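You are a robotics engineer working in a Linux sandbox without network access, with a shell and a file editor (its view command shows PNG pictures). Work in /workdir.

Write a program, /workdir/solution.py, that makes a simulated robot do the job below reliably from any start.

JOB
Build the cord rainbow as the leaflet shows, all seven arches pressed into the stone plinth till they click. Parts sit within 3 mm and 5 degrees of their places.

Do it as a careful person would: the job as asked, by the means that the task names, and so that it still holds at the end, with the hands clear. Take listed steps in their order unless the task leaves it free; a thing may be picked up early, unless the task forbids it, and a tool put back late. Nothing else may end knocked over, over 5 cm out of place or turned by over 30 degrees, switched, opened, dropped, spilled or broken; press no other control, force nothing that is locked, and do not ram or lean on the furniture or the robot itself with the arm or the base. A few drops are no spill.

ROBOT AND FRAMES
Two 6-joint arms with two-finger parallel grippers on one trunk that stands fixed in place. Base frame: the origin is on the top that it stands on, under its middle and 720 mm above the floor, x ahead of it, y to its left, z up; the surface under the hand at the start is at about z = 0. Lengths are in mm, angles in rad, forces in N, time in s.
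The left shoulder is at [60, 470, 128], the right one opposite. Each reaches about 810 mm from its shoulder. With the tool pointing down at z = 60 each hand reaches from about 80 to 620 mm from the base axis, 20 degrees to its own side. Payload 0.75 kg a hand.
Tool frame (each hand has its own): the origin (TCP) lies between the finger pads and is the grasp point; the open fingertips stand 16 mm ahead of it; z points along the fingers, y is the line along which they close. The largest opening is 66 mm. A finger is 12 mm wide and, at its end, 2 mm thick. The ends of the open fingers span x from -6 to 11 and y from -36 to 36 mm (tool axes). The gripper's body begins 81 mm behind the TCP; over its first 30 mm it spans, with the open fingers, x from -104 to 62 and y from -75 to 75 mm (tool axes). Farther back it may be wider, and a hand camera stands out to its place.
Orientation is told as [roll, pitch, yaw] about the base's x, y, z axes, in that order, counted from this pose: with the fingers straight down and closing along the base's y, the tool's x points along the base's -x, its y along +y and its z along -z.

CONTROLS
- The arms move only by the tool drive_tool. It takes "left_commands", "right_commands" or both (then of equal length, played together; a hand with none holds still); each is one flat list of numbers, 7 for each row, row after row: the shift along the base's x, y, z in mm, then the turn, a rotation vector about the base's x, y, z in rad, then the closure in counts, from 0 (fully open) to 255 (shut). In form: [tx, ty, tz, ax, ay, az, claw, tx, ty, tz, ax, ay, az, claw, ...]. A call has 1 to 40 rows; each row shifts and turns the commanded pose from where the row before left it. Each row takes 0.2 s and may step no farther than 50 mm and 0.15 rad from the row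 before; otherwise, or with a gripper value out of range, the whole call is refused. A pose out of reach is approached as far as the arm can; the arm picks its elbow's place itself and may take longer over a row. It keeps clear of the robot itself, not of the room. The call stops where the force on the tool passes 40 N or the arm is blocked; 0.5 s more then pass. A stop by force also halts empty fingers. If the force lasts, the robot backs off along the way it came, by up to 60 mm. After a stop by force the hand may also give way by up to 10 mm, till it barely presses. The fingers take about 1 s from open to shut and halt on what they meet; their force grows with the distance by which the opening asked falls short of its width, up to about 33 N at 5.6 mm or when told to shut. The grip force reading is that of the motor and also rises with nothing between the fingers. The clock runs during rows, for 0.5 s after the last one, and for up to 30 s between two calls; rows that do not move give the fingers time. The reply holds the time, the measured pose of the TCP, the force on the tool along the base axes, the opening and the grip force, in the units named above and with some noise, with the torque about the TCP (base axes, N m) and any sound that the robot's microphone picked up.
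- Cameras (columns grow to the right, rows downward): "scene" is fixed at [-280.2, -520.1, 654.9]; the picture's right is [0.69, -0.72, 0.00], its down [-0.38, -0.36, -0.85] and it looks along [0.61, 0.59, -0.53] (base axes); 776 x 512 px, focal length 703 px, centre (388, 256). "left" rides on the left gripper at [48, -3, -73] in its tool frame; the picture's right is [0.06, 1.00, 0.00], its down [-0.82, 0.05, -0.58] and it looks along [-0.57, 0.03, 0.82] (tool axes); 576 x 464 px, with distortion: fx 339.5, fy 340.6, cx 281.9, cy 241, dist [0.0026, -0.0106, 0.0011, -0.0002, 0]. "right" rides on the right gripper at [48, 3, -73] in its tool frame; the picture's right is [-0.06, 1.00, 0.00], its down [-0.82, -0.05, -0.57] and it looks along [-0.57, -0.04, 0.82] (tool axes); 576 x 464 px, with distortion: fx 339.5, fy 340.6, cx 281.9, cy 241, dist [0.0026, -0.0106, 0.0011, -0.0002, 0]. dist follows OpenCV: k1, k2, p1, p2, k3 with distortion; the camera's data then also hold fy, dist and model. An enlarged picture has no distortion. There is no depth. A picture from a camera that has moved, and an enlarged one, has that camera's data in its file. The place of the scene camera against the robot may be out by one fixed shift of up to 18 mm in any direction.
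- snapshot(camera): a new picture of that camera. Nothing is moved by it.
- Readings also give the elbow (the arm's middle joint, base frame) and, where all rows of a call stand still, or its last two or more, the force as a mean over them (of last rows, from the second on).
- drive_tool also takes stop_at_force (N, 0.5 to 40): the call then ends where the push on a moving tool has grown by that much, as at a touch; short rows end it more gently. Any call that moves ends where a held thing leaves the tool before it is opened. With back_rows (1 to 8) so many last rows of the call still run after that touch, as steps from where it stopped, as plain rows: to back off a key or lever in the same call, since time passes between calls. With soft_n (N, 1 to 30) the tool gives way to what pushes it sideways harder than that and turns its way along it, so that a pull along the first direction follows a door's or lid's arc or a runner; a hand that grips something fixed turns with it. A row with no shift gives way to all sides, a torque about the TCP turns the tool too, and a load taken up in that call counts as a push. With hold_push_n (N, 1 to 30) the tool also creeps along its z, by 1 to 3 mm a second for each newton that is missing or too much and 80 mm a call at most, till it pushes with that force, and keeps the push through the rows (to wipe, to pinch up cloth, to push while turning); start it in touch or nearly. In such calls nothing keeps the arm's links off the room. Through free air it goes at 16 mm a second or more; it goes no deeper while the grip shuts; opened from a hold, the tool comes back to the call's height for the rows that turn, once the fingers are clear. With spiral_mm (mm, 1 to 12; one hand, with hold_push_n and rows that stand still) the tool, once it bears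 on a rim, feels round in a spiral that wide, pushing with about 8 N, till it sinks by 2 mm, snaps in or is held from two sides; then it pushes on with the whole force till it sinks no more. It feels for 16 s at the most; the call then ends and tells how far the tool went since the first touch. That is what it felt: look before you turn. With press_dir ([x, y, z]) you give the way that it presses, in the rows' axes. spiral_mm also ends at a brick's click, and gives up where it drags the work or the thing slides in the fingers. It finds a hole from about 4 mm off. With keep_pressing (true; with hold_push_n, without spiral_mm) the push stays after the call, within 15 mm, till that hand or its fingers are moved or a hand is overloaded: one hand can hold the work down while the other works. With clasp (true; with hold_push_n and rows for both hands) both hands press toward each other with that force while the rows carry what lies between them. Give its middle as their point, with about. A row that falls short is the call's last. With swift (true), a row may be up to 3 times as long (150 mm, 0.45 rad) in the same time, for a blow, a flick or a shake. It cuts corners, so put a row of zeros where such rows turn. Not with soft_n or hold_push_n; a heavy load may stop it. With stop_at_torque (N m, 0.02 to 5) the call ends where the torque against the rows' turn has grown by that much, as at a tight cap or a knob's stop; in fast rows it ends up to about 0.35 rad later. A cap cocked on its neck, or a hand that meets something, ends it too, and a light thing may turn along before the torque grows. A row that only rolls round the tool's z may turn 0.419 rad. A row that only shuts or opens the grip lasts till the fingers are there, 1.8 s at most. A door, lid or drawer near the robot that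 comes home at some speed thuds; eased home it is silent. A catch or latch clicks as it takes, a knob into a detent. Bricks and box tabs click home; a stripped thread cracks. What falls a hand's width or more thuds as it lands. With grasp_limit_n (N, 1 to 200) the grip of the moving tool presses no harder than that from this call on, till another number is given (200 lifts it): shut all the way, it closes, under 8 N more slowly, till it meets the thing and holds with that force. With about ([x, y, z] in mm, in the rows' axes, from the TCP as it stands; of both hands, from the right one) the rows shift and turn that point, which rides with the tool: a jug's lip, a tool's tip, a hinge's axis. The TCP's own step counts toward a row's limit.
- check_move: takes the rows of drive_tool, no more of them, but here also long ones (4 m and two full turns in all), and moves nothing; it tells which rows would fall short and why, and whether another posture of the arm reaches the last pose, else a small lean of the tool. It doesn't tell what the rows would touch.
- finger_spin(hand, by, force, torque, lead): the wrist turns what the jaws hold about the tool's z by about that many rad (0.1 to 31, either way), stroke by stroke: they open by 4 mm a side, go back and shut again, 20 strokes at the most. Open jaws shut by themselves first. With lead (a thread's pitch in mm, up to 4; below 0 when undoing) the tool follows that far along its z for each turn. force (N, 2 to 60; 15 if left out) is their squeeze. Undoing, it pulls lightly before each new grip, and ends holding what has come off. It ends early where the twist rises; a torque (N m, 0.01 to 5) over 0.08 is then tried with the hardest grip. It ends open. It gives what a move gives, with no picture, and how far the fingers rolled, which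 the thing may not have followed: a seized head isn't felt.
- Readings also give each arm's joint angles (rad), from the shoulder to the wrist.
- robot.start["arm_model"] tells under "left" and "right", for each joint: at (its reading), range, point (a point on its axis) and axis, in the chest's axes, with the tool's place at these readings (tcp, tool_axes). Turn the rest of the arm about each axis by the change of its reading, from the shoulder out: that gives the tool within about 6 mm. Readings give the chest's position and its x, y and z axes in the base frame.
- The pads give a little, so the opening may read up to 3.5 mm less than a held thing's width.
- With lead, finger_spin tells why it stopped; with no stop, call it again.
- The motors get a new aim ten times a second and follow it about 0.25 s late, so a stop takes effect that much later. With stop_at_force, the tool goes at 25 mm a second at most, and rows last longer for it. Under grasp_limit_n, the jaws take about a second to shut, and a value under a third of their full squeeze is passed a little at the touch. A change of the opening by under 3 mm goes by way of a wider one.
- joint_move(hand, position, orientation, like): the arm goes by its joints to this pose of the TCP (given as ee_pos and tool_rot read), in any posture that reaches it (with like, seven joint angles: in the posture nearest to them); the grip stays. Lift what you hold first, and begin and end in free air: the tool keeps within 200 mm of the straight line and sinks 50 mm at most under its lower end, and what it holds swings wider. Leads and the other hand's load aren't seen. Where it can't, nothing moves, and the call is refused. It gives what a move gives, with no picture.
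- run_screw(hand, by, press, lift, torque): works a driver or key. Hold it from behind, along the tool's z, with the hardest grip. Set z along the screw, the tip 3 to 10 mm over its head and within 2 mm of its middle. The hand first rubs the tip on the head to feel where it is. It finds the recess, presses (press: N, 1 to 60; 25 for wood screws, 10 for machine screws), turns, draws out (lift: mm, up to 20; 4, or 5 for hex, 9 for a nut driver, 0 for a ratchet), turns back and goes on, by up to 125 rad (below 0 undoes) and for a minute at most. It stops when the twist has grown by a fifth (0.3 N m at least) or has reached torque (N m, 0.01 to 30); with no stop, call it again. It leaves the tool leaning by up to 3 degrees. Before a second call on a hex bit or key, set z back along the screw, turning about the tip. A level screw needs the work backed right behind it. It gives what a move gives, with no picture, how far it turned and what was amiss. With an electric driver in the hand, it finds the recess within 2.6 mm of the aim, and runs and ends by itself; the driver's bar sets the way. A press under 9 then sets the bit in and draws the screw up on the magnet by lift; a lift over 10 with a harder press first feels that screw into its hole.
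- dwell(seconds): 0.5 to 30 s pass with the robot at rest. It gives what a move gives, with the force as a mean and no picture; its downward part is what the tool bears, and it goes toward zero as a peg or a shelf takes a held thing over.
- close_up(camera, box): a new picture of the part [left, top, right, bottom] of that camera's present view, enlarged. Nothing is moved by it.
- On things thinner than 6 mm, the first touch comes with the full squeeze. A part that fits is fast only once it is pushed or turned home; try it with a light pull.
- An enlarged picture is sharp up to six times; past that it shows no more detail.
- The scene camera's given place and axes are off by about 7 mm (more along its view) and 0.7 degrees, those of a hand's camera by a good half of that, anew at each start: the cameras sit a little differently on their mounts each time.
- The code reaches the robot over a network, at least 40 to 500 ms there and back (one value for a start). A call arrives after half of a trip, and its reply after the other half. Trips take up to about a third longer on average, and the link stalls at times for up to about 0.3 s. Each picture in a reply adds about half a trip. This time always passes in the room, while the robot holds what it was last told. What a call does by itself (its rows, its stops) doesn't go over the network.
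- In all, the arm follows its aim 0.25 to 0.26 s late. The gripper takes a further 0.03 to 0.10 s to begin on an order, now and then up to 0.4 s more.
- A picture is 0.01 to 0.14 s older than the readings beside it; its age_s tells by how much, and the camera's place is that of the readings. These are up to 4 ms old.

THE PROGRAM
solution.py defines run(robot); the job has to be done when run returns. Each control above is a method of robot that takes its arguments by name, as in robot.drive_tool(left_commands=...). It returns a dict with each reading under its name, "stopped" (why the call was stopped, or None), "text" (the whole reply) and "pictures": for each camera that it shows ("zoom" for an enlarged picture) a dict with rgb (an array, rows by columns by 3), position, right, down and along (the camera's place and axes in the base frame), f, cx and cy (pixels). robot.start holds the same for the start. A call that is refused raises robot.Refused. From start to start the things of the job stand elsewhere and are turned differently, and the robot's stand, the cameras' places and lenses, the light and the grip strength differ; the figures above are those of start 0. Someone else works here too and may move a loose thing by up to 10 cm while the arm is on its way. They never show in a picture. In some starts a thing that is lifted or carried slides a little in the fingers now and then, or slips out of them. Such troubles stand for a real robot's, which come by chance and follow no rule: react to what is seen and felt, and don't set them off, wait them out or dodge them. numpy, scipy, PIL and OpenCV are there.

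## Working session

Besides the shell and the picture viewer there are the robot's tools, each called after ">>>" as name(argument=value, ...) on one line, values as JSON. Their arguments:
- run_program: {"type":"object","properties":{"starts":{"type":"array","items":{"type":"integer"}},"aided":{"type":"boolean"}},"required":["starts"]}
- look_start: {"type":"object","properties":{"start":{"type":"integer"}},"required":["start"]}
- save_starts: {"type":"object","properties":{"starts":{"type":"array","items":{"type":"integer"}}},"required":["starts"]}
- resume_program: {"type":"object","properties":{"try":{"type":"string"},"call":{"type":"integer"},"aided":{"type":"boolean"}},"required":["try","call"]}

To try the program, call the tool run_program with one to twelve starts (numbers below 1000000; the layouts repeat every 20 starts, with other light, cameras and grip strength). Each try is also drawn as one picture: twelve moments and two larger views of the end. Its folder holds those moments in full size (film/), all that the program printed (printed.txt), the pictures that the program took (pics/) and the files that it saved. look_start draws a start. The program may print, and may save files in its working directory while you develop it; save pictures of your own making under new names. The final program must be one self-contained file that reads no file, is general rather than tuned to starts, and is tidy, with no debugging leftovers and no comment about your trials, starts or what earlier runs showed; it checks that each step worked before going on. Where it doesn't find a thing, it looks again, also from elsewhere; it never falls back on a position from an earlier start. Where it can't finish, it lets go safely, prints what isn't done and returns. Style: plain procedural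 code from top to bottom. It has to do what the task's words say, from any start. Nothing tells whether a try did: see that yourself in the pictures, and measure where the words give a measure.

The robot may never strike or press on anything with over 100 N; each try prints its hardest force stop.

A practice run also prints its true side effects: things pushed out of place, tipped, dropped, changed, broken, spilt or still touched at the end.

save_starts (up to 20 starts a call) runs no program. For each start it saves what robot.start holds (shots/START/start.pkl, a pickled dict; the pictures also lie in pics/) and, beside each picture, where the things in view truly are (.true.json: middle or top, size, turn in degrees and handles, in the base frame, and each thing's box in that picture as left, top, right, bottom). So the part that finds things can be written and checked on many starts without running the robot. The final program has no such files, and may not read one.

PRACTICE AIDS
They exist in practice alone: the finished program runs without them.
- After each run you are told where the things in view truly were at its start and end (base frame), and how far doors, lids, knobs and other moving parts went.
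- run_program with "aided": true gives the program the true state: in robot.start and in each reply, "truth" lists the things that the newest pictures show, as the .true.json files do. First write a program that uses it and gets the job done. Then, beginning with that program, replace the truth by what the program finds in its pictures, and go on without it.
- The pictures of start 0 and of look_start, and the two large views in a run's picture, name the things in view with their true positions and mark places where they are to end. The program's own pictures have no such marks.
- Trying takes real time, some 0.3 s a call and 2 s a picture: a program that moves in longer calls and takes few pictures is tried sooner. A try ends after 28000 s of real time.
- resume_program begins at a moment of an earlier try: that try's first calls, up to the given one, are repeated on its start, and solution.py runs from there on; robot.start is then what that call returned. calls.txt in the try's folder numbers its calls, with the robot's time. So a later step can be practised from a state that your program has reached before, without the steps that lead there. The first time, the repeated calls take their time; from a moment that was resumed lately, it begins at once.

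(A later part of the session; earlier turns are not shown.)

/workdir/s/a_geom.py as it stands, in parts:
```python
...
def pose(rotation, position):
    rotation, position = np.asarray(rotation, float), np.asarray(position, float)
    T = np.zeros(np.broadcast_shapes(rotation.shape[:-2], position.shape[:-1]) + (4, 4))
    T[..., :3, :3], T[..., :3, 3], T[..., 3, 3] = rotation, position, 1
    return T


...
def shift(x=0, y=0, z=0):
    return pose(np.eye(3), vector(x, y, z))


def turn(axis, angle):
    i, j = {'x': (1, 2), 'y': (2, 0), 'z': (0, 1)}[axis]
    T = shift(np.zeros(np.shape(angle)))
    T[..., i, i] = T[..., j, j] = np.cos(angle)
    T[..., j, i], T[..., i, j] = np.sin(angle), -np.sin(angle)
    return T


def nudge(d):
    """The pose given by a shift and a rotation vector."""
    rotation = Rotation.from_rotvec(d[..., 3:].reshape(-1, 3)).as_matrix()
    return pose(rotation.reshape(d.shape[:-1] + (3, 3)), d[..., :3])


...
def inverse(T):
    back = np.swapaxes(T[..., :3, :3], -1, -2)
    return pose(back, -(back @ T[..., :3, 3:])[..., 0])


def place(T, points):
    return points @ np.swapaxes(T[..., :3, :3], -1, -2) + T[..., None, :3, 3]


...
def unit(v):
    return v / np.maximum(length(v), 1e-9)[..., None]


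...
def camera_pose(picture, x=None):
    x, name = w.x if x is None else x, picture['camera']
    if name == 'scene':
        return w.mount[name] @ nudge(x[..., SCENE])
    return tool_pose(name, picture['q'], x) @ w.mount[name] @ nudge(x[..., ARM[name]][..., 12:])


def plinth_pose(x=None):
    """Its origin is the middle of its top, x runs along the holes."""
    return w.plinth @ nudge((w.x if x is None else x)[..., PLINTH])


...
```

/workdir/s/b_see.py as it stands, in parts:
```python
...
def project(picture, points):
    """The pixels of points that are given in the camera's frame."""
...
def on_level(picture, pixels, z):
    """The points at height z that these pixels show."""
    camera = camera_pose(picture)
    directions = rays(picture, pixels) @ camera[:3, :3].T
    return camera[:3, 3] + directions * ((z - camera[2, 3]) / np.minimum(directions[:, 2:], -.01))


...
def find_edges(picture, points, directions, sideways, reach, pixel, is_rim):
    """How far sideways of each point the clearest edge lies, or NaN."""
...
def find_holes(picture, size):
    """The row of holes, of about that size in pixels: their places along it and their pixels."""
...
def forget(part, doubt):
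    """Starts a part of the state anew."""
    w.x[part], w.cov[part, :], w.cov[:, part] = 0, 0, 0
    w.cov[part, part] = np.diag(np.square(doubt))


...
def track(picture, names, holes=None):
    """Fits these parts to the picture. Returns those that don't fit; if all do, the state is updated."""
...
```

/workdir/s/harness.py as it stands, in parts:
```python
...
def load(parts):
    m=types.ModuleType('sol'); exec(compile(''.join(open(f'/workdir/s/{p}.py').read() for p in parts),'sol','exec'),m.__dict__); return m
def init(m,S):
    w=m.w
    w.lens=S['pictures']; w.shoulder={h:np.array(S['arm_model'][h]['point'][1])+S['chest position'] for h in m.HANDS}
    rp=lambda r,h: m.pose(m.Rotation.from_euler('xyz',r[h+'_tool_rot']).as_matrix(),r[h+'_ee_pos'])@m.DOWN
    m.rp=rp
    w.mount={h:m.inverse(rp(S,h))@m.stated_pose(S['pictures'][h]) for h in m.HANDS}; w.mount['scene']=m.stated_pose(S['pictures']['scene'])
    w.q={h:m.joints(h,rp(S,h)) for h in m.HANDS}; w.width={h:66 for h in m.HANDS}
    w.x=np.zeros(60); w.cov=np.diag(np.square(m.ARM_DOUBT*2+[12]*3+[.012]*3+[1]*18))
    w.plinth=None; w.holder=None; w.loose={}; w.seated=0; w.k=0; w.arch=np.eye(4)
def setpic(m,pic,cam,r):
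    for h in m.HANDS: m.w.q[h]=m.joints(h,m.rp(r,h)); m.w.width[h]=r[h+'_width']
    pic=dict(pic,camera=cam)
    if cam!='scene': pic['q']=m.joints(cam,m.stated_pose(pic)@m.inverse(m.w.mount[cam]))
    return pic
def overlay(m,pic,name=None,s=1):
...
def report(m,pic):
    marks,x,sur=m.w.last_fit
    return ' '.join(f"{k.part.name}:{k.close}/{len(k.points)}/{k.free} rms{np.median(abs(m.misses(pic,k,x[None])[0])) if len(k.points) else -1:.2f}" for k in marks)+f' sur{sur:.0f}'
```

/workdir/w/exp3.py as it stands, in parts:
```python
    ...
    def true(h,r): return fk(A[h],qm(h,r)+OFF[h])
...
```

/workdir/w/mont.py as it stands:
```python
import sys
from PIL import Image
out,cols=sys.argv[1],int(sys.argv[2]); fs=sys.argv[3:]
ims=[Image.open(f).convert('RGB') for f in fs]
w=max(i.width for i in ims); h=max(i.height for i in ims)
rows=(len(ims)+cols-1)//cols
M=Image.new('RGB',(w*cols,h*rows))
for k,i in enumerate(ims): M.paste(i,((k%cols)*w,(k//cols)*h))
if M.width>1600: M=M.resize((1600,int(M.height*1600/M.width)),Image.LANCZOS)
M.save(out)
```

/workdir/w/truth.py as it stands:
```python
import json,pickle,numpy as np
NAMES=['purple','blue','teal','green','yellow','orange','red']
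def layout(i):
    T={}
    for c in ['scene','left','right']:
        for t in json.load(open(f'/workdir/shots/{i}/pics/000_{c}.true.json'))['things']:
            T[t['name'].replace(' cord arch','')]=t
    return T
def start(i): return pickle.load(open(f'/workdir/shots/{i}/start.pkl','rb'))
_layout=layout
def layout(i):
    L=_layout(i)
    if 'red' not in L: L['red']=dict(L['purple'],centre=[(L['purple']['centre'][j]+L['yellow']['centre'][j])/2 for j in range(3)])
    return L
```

```bash
cd /workdir/s; python3 - <<'E'
s=open('b_see.py').read()
s=s.replace("""    seen = inverse(camera_pose(picture, states)) @ nudge(states[:, SHAKE]) @ part.pose(states) \\
        if False else nudge(states[:, SHAKE]) @ inverse(camera_pose(picture, states)) @ part.pose(states)
""","""    seen = nudge(states[:, SHAKE]) @ inverse(camera_pose(picture, states)) @ part.pose(states)
""")
open('b_see.py','w').write(s)
E
cat > t1.py <<'E'
from harness import *
import time
m=load(['a_geom','b_see']); w=m.w
S,log=pickle.load(open('/workdir/runs/005_start0/exp2.pkl','rb'))
V=[l for l in log if l['tag']=='view' and l['pic'] is not None]
init(m,S)
for i,l in enumerate(V):
    pic=setpic(m,l['pic'],l['h'],l['r']); t=time.time()
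    size=6.2*pic['f']/300
    holes=m.find_holes(pic,size)
    if w.plinth is None:
        P=m.on_level(pic,holes[1],34); a,b=np.polyfit(holes[0],P,1)
        w.plinth=m.shift(b[0],b[1],34)@m.turn('z',np.arctan2(a[1],a[0])); m.forget(m.PLINTH,30*m.STANDING)
    bad=m.track(pic,['plinth'],holes)
    print(l['h'][0],holes is not None and len(holes[0]),bad,report(m,pic),'%.2fs'%(time.time()-t),w.x[m.ARM[l['h']]]*np.r_[[1000]*9,[1]*6,[1000]*3])
    if i in(0,20): overlay(m,pic,f'/workdir/w/o{i}.png',1.3)
print(m.plinth_pose()[:3,3],np.degrees(np.arctan2(m.plinth_pose()[1,0],m.plinth_pose()[0,0])))
print(np.sqrt(np.diag(w.cov))[:18]*np.r_[[1000]*9,[1]*6,[1000]*3])
pickle.dump((w.x,w.cov,w.plinth),open('cal0.pkl','wb'))
E
python3 t1.py; cd ..; python3 w/mont.py w/a.png 2 w/o0.png w/o20.png
```

```text
l 14 [] plinth:192/192/192 rms0.05 sur2 0.43s [ -0.6   -1.92   3.18  28.41 -27.79   8.78   0.03   0.07  -0.54  -0.08   0.12  -0.57  -0.19  -0.55   0.06  -1.41   0.73   0.93]
l 14 [] plinth:190/190/190 rms0.07 sur2 0.22s [ -0.42   3.72  -4.55  17.8  -33.97  33.01   1.58  -0.62   0.56  -0.06   0.16  -0.91   1.    -1.56   1.38  -2.12  -0.33   0.56]
l 14 [] plinth:191/191/191 rms0.09 sur2 0.22s [ -1.15   2.39  -0.12  15.87 -36.99  34.32  -0.21  -1.94  -0.13  -0.07   0.16  -0.22   2.67  -1.68   1.38  -2.45   2.19   1.55]
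l 14 [] plinth:192/192/192 rms0.06 sur2 0.17s [ -1.73   2.65   0.48  14.38 -37.9   34.82   0.25   2.28  -2.37  -0.07   0.16   0.47   2.56  -2.24   1.48  -3.65   3.68   2.45]
l 14 [] plinth:191/191/191 rms0.08 sur2 0.16s [ -2.69  -2.43   4.43  13.73 -40.    38.39   0.88   2.09  -3.27  -0.06   0.17  -0.15   2.95  -1.87   2.36  -2.49   3.62   2.71]
l 14 [] plinth:184/184/184 rms0.06 sur1 0.18s [ -2.39  -4.66   6.62  13.52 -40.26  38.72   1.12   2.43  -4.07  -0.07   0.17  -0.28   3.13  -1.4    2.95  -2.31   3.57   2.43]
l 14 [] plinth:178/178/178 rms0.08 sur1 0.16s [ -1.15  -5.56   7.97  13.57 -40.58  39.28   0.89   2.72  -4.78  -0.07   0.17  -0.09   2.92  -1.28   3.35  -2.34   4.09   2.71]
l 14 [] plinth:192/192/192 rms0.09 sur1 0.16s [ -2.05  -6.2    8.49  13.5  -40.97  40.88   1.48   2.15  -4.35  -0.07   0.17  -0.21   2.88  -1.2    3.34  -2.18   4.22   2.67]
l 14 [] plinth:190/190/190 rms0.06 sur2 0.16s [ -3.2   -7.4    9.    13.82 -42.81  42.39   0.78   0.3   -1.71  -0.07   0.17  -0.06   2.85  -1.55   4.1   -1.7    4.47   2.72]
l 14 [] plinth:192/192/192 rms0.06 sur1 0.20s [ -1.57  -7.83   9.41  13.77 -42.81  42.4    1.14   1.05  -2.06  -0.07   0.17  -0.05   2.85  -1.56   4.11  -1.64   4.33   2.88]
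l 14 [] plinth:192/192/192 rms0.08 sur2 0.22s [  1.79  -8.78  10.17  13.79 -42.93  42.47   1.64   1.35  -2.24  -0.08   0.17  -0.09   2.95  -1.53   4.2   -1.56   4.     3.06]
l 14 [] plinth:192/192/192 rms0.06 sur1 0.23s [  1.05  -8.53  10.    13.71 -43.04  43.02   1.2    1.3   -2.46  -0.08   0.17  -0.05   3.    -1.6    4.27  -1.62   4.02   2.89]
l 14 [] plinth:192/192/192 rms0.06 sur2 0.21s [  2.35  -9.11   9.57  13.89 -42.84  43.86   1.     1.34  -2.05  -0.08   0.17  -0.43   3.14  -1.81   4.27  -2.17   3.84   2.98]
l 14 [] plinth:192/192/192 rms0.05 sur1 0.19s [  0.95  -9.75  10.46  13.49 -43.54  44.39   0.95   0.36  -2.69  -0.08   0.17  -0.5    3.05  -1.74   4.29  -1.73   4.14   3.4 ]
l 14 [] plinth:192/192/192 rms0.06 sur0 0.17s [  0.94 -10.05  10.57  13.36 -43.62  44.97   0.98   0.09  -2.64  -0.08   0.17  -0.58   3.02  -1.78   4.31  -1.8    4.26   3.54]
l 14 [] plinth:192/192/192 rms0.07 sur1 0.17s [  2.35  -9.12   9.87  13.42 -43.5   44.66   0.3    0.21  -2.07  -0.08   0.17  -0.38   3.11  -1.85   4.42  -1.81   3.96   3.8 ]
r 14 [] plinth:180/187/192 rms0.10 sur3 0.17s [  9.05   0.2   -6.25 -32.18 -18.54 -20.54   0.     0.02   0.02   0.03   0.75  -0.04  -0.19   0.2    0.7    1.84  -0.16  -0.8 ]
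r 14 [] plinth:192/192/192 rms0.06 sur4 0.17s [  8.67   0.75  -3.23 -18.11 -22.98 -23.99   1.51  -0.14   1.03   0.07   0.34   0.33  -0.06  -0.3   -0.31  14.81   0.14  -0.98]
r 14 [] plinth:192/192/192 rms0.05 sur4 0.19s [  0.96   0.55   4.98 -16.33 -27.77 -33.76   0.45   0.61   0.38   0.28   0.75   0.99   1.7    0.91   0.5   15.48   2.41  -0.68]
r 14 [] plinth:192/192/192 rms0.10 sur1 0.19s [  1.68   0.03   4.87 -16.97 -27.39 -32.97   1.09  -0.97   3.44   0.27   0.69   0.68   1.29   0.86   0.37  14.16   3.15  -0.38]
r 14 [] plinth:192/192/192 rms0.06 sur2 0.20s [  1.54  -1.53   7.   -16.78 -27.67 -33.07   0.    -0.96   1.76   0.25   0.3    0.36   0.79   1.78   1.1   14.71   2.67  -0.91]
r 14 [] plinth:183/183/183 rms0.11 sur3 0.21s [  1.55  -1.05   5.25 -17.08 -26.95 -32.11  -0.72  -5.86   2.65   0.29  -0.     0.09   1.18   1.94   1.64  14.77   3.2   -0.45]
r 14 [] plinth:192/192/192 rms0.09 sur2 0.19s [  1.56  -2.94   7.63 -16.9  -28.17 -32.17  -0.08  -4.6    2.1    0.28  -0.09   0.12   0.76   2.09   1.88  14.85   3.74  -0.05]
r 14 [] plinth:192/192/192 rms0.05 sur2 0.18s [  1.62  -2.94   7.52 -16.93 -27.96 -32.01   0.84  -2.16   1.44   0.3    0.02   0.     0.91   1.93   1.51  14.35   3.71  -0.01]
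r 14 [] plinth:192/192/192 rms0.10 sur1 0.18s [  1.67  -3.64   8.48 -16.87 -28.23 -31.77   0.99  -1.69   0.46   0.31   0.    -0.05   0.82   2.08   1.55  14.44   3.96   0.07]
r 14 [] plinth:192/192/192 rms0.05 sur0 0.17s [  1.61  -3.5    8.51 -16.91 -28.33 -31.93   1.14  -1.21   0.44   0.31   0.02   0.05   0.84   2.08   1.56  14.51   4.     0.08]
r 14 [] plinth:192/192/192 rms0.07 sur1 0.18s [  1.61  -3.36   8.5  -16.95 -28.53 -32.09   1.    -1.16   0.45   0.3   -0.06   0.13   0.67   2.14   1.67  14.57   4.28   0.23]
r 14 [] plinth:192/192/192 rms0.06 sur1 0.18s [  1.5   -3.55   8.64 -16.92 -28.58 -32.31   0.98  -1.67   0.56   0.31  -0.05   0.1    0.62   2.17   1.68  14.66   4.37   0.38]
r 14 [] plinth:192/192/192 rms0.09 sur0 0.17s [  1.48  -3.54   8.63 -16.91 -28.58 -32.33   0.96  -1.84   0.57   0.31  -0.05   0.1    0.62   2.17   1.68  14.66   4.39   0.37]
r 14 [] plinth:189/189/189 rms0.07 sur2 0.18s [  1.62  -2.93   7.86 -16.82 -28.12 -32.06   0.51  -3.32   0.76   0.32  -0.07  -0.04   0.8    2.16   1.59  14.49   4.1    0.29]
r 14 [] plinth:179/179/179 rms0.08 sur7 0.19s [  2.04  -2.31   7.01 -16.91 -27.98 -31.28  -0.27  -2.93   1.03   0.3   -0.21   0.23   0.84   1.55   1.71  13.53   4.27   0.37]
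r 14 [] plinth:192/192/192 rms0.06 sur1 0.19s [  1.91  -2.53   7.21 -16.87 -27.97 -31.24  -0.26  -3.28   0.97   0.3   -0.17   0.13   0.86   1.6    1.65  13.52   4.3    0.3 ]
[227.76  -3.14  33.99] -168.0783167081074
[3.86 1.88 1.79 0.45 0.92 6.97 1.31 4.05 1.5  2.42 1.83 0.74 0.48 0.43 0.56 1.03 3.96 5.56]
```

View /workdir/w/a.png

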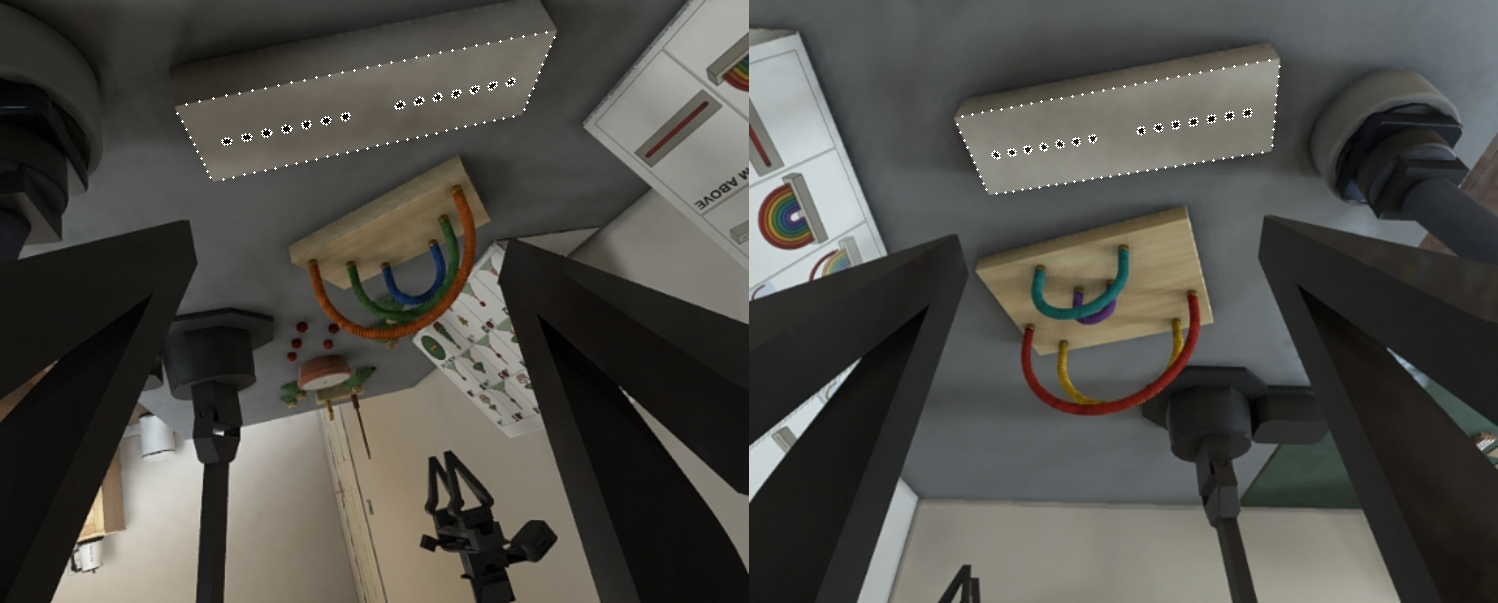

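```bash
cd /workdir/s; cat > t2.py <<'E'
from harness import *
import cv2,json,glob
m=load(['a_geom','b_see']); w=m.w
S,log=pickle.load(open('/workdir/runs/005_start0/exp2.pkl','rb'))
V=[l for l in log if l['tag']=='view' and l['pic'] is not None]
init(m,S); w.x,w.cov,w.plinth=pickle.load(open('cal0.pkl','rb'))
tiles=[]
for l in (V[0],V[20]):
    h=l['h']; pic=l['pic']; wd=l['r'][h+'_width']
    for sg in (-1,1):
        P=np.array([[x,sg*wd/2,16] for x in(-6,0,6)]+[[x,sg*(wd/2+2),16] for x in(-6,6)])
        uv=m.project(pic,m.place(m.inverse(w.mount[h]@m.nudge(w.x[m.ARM[h]][12:])),P)); u0=m.project(pic,m.place(m.inverse(w.mount[h]),P))
        c=uv[1].astype(int); im=cv2.resize(np.ascontiguousarray(pic['rgb'][c[1]-35:c[1]+35,c[0]-35:c[0]+35,::-1]),None,fx=5.5,fy=5.5,interpolation=cv2.INTER_CUBIC)
        im=np.uint8(255*(im/255)**.5)
        for U,col in((uv,(0,0,255)),(u0,(0,255,0))):
            for p in U: cv2.circle(im,tuple(((p+.5-c+35)*5.5).astype(int).tolist()),3,col,-1)
        tiles.append(im)
cv2.imwrite('../w/a.png',np.hstack(tiles))
things={}
for f in glob.glob('/workdir/shots/*/pics/*.true.json'):
    for t in json.load(open(f))['things']: things.setdefault(t['name'],[]).append(t['centre']+[t['foot_top_z'][1]])
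for n,v in things.items(): print(n,len(v),np.min(v,0),np.max(v,0))
E
python3 t2.py
```

```text
stone plinth 120 [190. -69.  17.  34.] [427. 251.  17.  34.]
purple cord arch 120 [113. 179.  43.  79.] [371. 472.  43.  79.]
blue cord arch 120 [ 182. -325.   50.   93.] [367. -45.  50.  93.]
teal cord arch 120 [ 99. 140.  57. 107.] [384. 428.  57. 107.]
green cord arch 120 [ 184. -286.   64.  121.] [356.  -5.  64. 121.]
yellow cord arch 120 [128. 257.  71. 135.] [396. 560.  71. 135.]
orange cord arch 120 [ 186. -248.   78.  149.] [353.  35.  78. 149.]
red cord arch 117 [120. 218.  85. 163.] [382. 516.  85. 163.]
small fringe tier 120 [ 260. -550.   18.   36.] [ 410. -300.   18.   36.]
spacer bead 207 [ 155. -650.    8.   15.] [ 320. -330.    8.   15.]
arch rack 219 [ 129. -286.   11.   22.] [375. 494.  11.  22.]
large fringe tier 87 [ 290. -680.   22.   44.] [ 440. -430.   22.   44.]
tree leaflet 84 [ 479. -590.  133.  265.] [ 629. -340.  133.  265.]
rainbow leaflet 84 [ 462. -109.  133.  265.] [634. 230. 133. 265.]
tree stand 15 [ 275. -750.   23.   46.] [ 325. -600.   23.   46.]
largest fringe tier 6 [ 380. -820.   24.   48.] [ 430. -770.   24.   48.]
```

View /workdir/w/a.png

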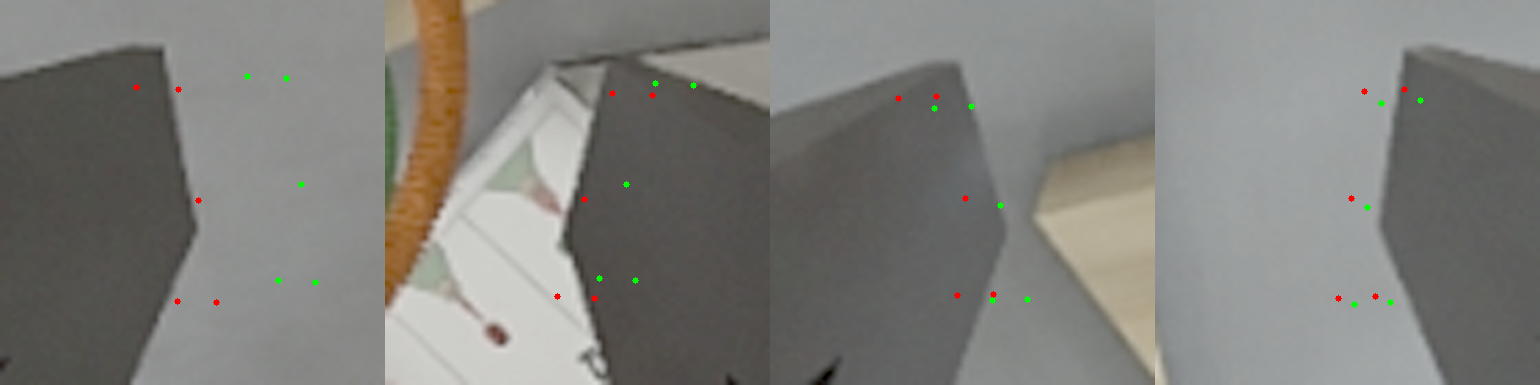

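```bash
cd /workdir/s; cat > t3.py <<'E'
from harness import *
import cv2
from truth import start
from scipy.optimize import least_squares
m=load(['a_geom','b_see']); w=m.w
D=[]
for i in range(40):
    S=start(i); init(m,S)
    for h in m.HANDS: D.append((S['pictures'][h],w.mount[h].copy(),S[h+'_width']))
def edges(g,wd):
    xa,za,xb,zb,xc,xo=g
    P=[];T=[];t=np.linspace(.15,.85,8)[:,None]
    for s in(-1,1):
        chain=np.array([[xo,wd/2+2+8,za-20],[xa,wd/2+2,za],[xa,wd/2,za],[xb,wd/2,zb],[xc,wd/2,zb-25]])*[1,s,1]
        for a,b in((0,1),(2,3),(3,4)):
            P.append(chain[a]+t*(chain[b]-chain[a])); T.append(np.tile(m.unit(chain[b]-chain[a])*s,(8,1)))
    return np.vstack(P),np.vstack(T)
g=np.array([8,16,-3,16,-10,14.]); d=np.zeros((len(D),6)); sig=np.array([2.5]*3+[.007]*3)
for it,reach in enumerate((7,4,2.5,1.5,1,1)):
    M=[]
    for i,(pic,mt,wd) in enumerate(D):
        C=m.inverse(mt@m.nudge(d[i])); P,T=edges(g,wd); P=m.place(C,P); T=T@C[:3,:3].T; u=m.unit(np.cross(P,T))
        off=m.find_edges(pic,P,T,u,reach,.3,np.ones(len(P),bool)); ok=np.isfinite(off)
        N=m.unit(np.cross(P+u*off[:,None],T)); M.append((ok,N[ok]))
    def res(i,g,x): return (m.place(m.inverse(D[i][1]@m.nudge(x)),edges(g,D[i][2])[0][M[i][0]])*M[i][1]).sum(1)/(.1+reach/8)
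    for rep in range(2):
        for i in range(len(D)):
            d[i]=least_squares(lambda x:np.r_[res(i,g,x*sig),x*.5],d[i]/sig,loss='cauchy').x*sig
        f=lambda z:np.concatenate([res(i,z[:6],d[i]+np.r_[z[6:]-d[:,:3].mean(0)*0,0,0,0]) for i in range(len(D))])
        d[:,:3]-=d[:,:3].mean(0)*[1,0,1]
        g=least_squares(lambda z:np.concatenate([res(i,z,d[i]) for i in range(len(D))]),g,loss='cauchy').x
    print(reach,g,d.mean(0),d.std(0)*[1,1,1,1000,1000,1000],np.mean([o.mean() for o,_ in M]),np.median(np.abs(np.concatenate([res(i,g,d[i]) for i in range(len(D))])))*(.1+reach/8))
tiles=[]
for i in range(0,80,7):
    pic,mt,wd=D[i]; uv=m.project(pic,m.place(m.inverse(mt@m.nudge(d[i])),edges(g,wd)[0]))
    im=np.uint8(255*(cv2.resize(np.ascontiguousarray(pic['rgb'][120:280,90:480,::-1]),None,fx=1.36,fy=1.36)/255)**.6)
    for p in uv: cv2.circle(im,tuple(((p+.5-[90,120])*1.36).astype(int).tolist()),1,(0,0,255),-1)
    tiles.append(im)
cv2.imwrite('../w/a.png',np.vstack([np.hstack(tiles[i:i+3]) for i in range(0,12,3)]))
E
time python3 t3.py
```

```text
7 [ 7.9  17.44 -1.58 14.29 -6.24 12.31] [ 0.    0.31 -0.    0.   -0.   -0.  ] [ 2.9   2.06  5.54  2.13 24.69 15.95] 0.9739583333333334 0.6030838852844127
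4 [ 7.98 16.2  -1.81 15.93 -6.48 12.27] [ 0.   0.8 -0.   0.  -0.  -0. ] [ 3.08  2.44  5.66  2.49 22.47 20.19] 0.9861979166666666 0.4562343619377849
2.5 [ 7.85 16.12 -1.9  15.91 -6.71 12.08] [ 0.  1. -0.  0. -0. -0.] [ 3.26  2.55  5.71  8.18 25.21 21.74] 0.9856770833333333 0.3156863844028521
1.5 [ 7.9  15.46 -1.69 15.54 -7.28 12.02] [ 0.    1.6  -0.    0.01 -0.   -0.  ] [ 3.29  2.56  5.74 10.18 25.61 22.  ] 0.9763020833333333 0.1905198227346645
1 [ 7.81 14.75 -1.62 14.93 -8.09 11.75] [ 0.    2.89 -0.    0.01 -0.   -0.  ] [ 3.43  2.71  5.7  15.41 25.96 22.17] 0.9638020833333334 0.1637155885533801
1 [ 7.5  14.25 -1.89 14.48 -8.61 11.29] [-0.    4.15 -0.    0.02 -0.   -0.  ] [ 3.48  2.82  5.72 17.85 26.16 22.32] 0.9638020833333334 0.1658879112869336
real	1m14.376s
user	1m24.541s
sys	0m0.731s
```

View /workdir/w/a.png

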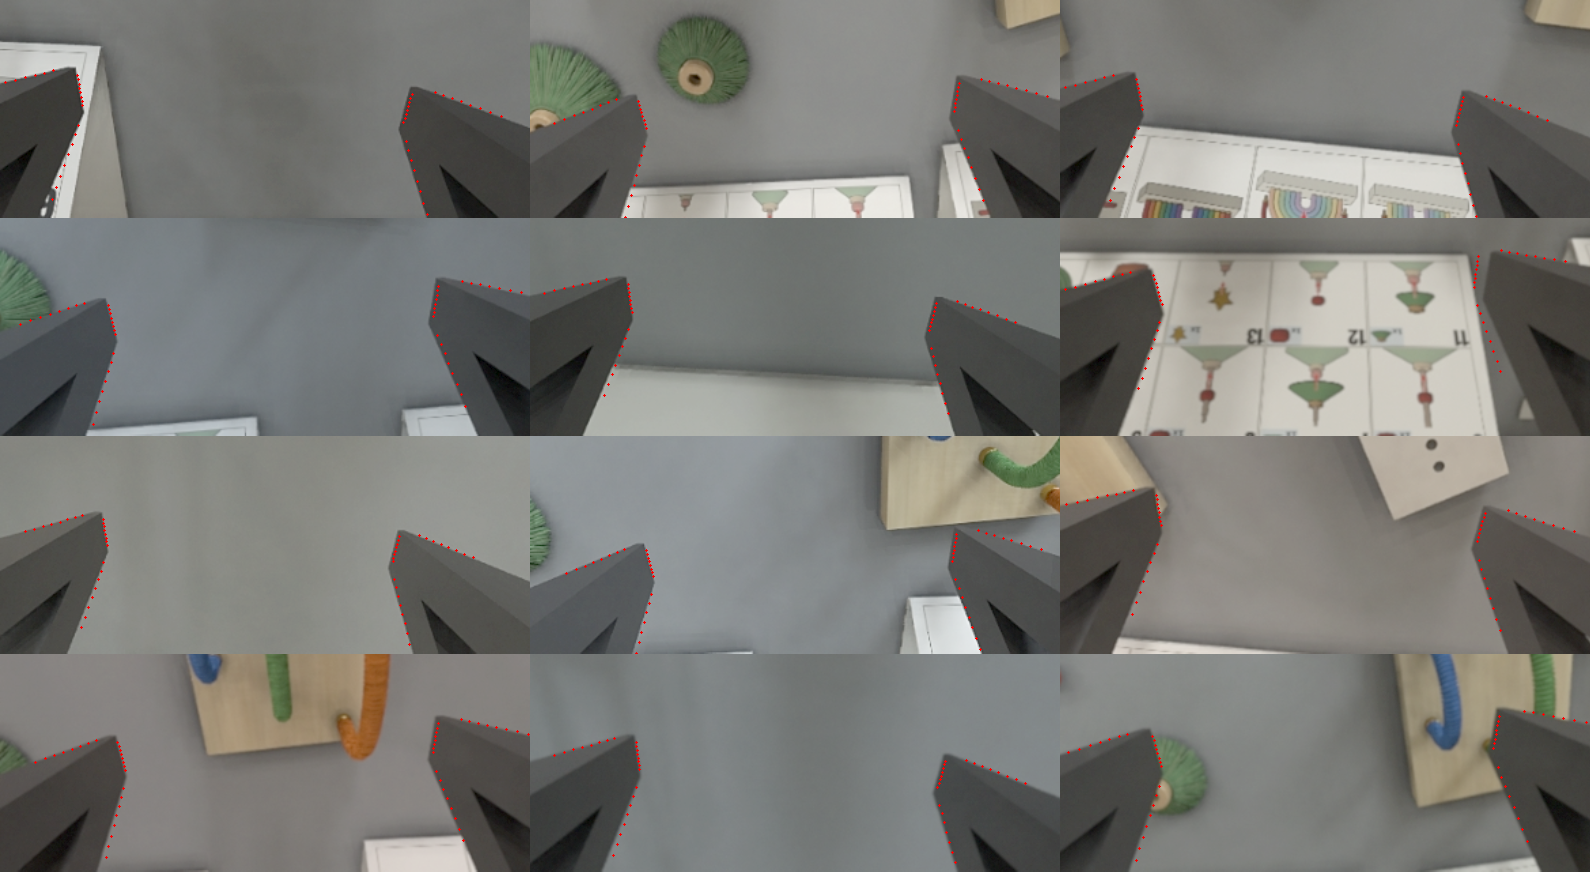

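```bash
cd /workdir/s; cat > t3.py <<'E'
from harness import *
import cv2
from truth import start
m=load(['a_geom','b_see']); w=m.w
D=[]
for i in range(40):
    S=start(i); init(m,S)
    for h in m.HANDS: D.append((S['pictures'][h],w.mount[h].copy(),S[h+'_width']))
def edges(g,wd):
    xa,xb,xc,yc,xo,yo,ya,yb,z=g
    P=[];T=[];t=np.linspace(.2,.85,8)[:,None]
    for s in(-1,1):
        chain=np.array([[xo,wd/2+yo,z-15],[xa,wd/2+2,z],[xa,wd/2+ya,z],[xb,wd/2+yb,z],[xc,wd/2+yc,z-15]])*[1,s,1]
        for a,b in((0,1),(2,3),(3,4)):
            P.append(chain[a]+t*(chain[b]-chain[a])); T.append(np.tile(m.unit(chain[b]-chain[a])*s,(8,1)))
    return np.vstack(P),np.vstack(T)
g0=np.array([8,-2,-6,1.5,11.5,8,0,0,16.]); gs=np.array([3,3,3,3,3,3,.01,1,.01]); g=g0.copy(); d=np.zeros((len(D),6)); sig=np.array([2.5]*3+[.006]*3)
n=len(D)
for it,reach in enumerate((7,4,2.5,1.5,1,1)):
    M=[]
    for i,(pic,mt,wd) in enumerate(D):
        C=m.inverse(mt@m.nudge(d[i])); P,T=edges(g,wd); P=m.place(C,P); T=T@C[:3,:3].T; u=m.unit(np.cross(P,T))
        off=m.find_edges(pic,P,T,u,reach,.3,np.ones(len(P),bool)); ok=np.isfinite(off)
        N=m.unit(np.cross(P+u*off[:,None],T)); M.append((ok,N[ok]))
    def res(i,g,x): return (m.place(m.inverse(D[i][1]@m.nudge(x)),edges(g,D[i][2])[0][M[i][0]])*M[i][1]).sum(-1)/(.1+reach/6)
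    for tol in (5,2,1,1):
        A=np.eye(9+6*n); b=np.r_[(g-g0)/gs,(d/sig).ravel()]
        for i in range(n):
            r=res(i,g,d[i]); J=np.array([res(i,g+e*1e-3,d[i])-r for e in np.diag(gs)]+list(res(i,g,d[i]+np.diag(sig)*1e-3)-r))/1e-3
            W=1/(1+(r/tol)**2); ix=np.r_[0:9,9+6*i:15+6*i]; A[np.ix_(ix,ix)]+=(J*W)@J.T; b[ix]+=J@(W*r)
        s=-np.linalg.solve(A,b); g=g+s[:9]*gs; d=d+s[9:].reshape(n,6)*sig
    k=[1,1,1,1000,1000,1000]
    print(reach,g,'\n  ',d[::2].mean(0)*k,d[1::2].mean(0)*k,d.std(0)*k,np.mean([o.mean() for o,_ in M]),np.median(np.abs(np.concatenate([res(i,g,d[i]) for i in range(len(D))])))*(.1+reach/6))
print(d[:2]*k)
tiles=[]
for i in range(0,80,7):
    pic,mt,wd=D[i]; uv=m.project(pic,m.place(m.inverse(mt@m.nudge(d[i])),edges(g,wd)[0]))
    im=np.uint8(255*(cv2.resize(np.ascontiguousarray(pic['rgb'][120:280,90:480,::-1]),None,fx=1.36,fy=1.36)/255)**.6)
    for p in uv: cv2.circle(im,tuple(((p+.5-[90,120])*1.36).astype(int).tolist()),1,(0,0,255),-1)
    tiles.append(im)
cv2.imwrite('../w/a.png',np.vstack([np.hstack(tiles[i:i+3]) for i in range(0,12,3)]))
E
time python3 t3.py
```

```text
7 [ 8.47 -1.45  0.68 -2.99 14.61 -2.55 -0.   -0.18 16.  ] 
   [ 0.99  0.48 -0.33 -0.18  0.63 -0.71] [-0.4  -0.09  0.23  0.09 -0.33  0.9 ] [2.21 1.98 4.8  1.12 1.47 2.08] 0.9799479166666668 0.18509928511524976
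4 [ 8.53 -1.1  -0.14 -2.11 14.7  -2.37 -0.   -0.22 16.  ] 
   [ 0.97  0.72 -0.67 -0.29  0.67 -1.4 ] [-0.44  0.1  -0.04  0.09 -0.55  2.3 ] [2.22 2.24 5.18 1.37 1.71 4.11] 0.9846354166666668 0.09079920779419126
2.5 [ 8.42 -1.25 -1.9  -1.16 14.35 -1.54 -0.   -0.15 16.  ] 
   [ 0.93  0.79 -0.83 -0.28  0.87 -1.49] [-0.44  0.11 -0.06  0.02 -0.29  1.35] [2.24 2.36 5.31 1.48 1.98 5.16] 0.9848958333333332 0.05303124862006392
1.5 [ 8.39 -1.32 -3.46 -0.34 13.87  0.04 -0.   -0.12 16.  ] 
   [ 0.92  0.83 -0.87 -0.27  0.86 -0.97] [-0.43  0.09 -0.12  0.01 -0.48  1.79] [2.24 2.42 5.36 1.55 2.15 5.46] 0.9776041666666668 0.03675438762382477
1 [ 8.39 -1.37 -4.23  0.07 13.24  2.28 -0.   -0.09 16.  ] 
   [ 0.9   0.85 -0.9  -0.28  1.   -0.86] [-0.41  0.08 -0.16 -0.   -0.58  1.71] [2.23 2.45 5.38 1.65 2.29 5.59] 0.9692708333333334 0.03050727906344264
1 [ 8.41 -1.36 -4.23  0.08 12.66  4.38 -0.   -0.09 16.  ] 
   [ 0.9   0.85 -0.91 -0.41  0.91 -0.52] [-0.41  0.09 -0.17  0.13 -0.7   2.16] [2.23 2.45 5.39 1.65 2.19 5.44] 0.9692708333333335 0.029616384496366166
[[ 3.88 -1.63  3.87  0.29  3.81  0.46]
 [-0.45  0.06  1.26  0.47 -0.12  5.04]]
real	0m14.856s
user	0m14.547s
sys	0m0.389s
```

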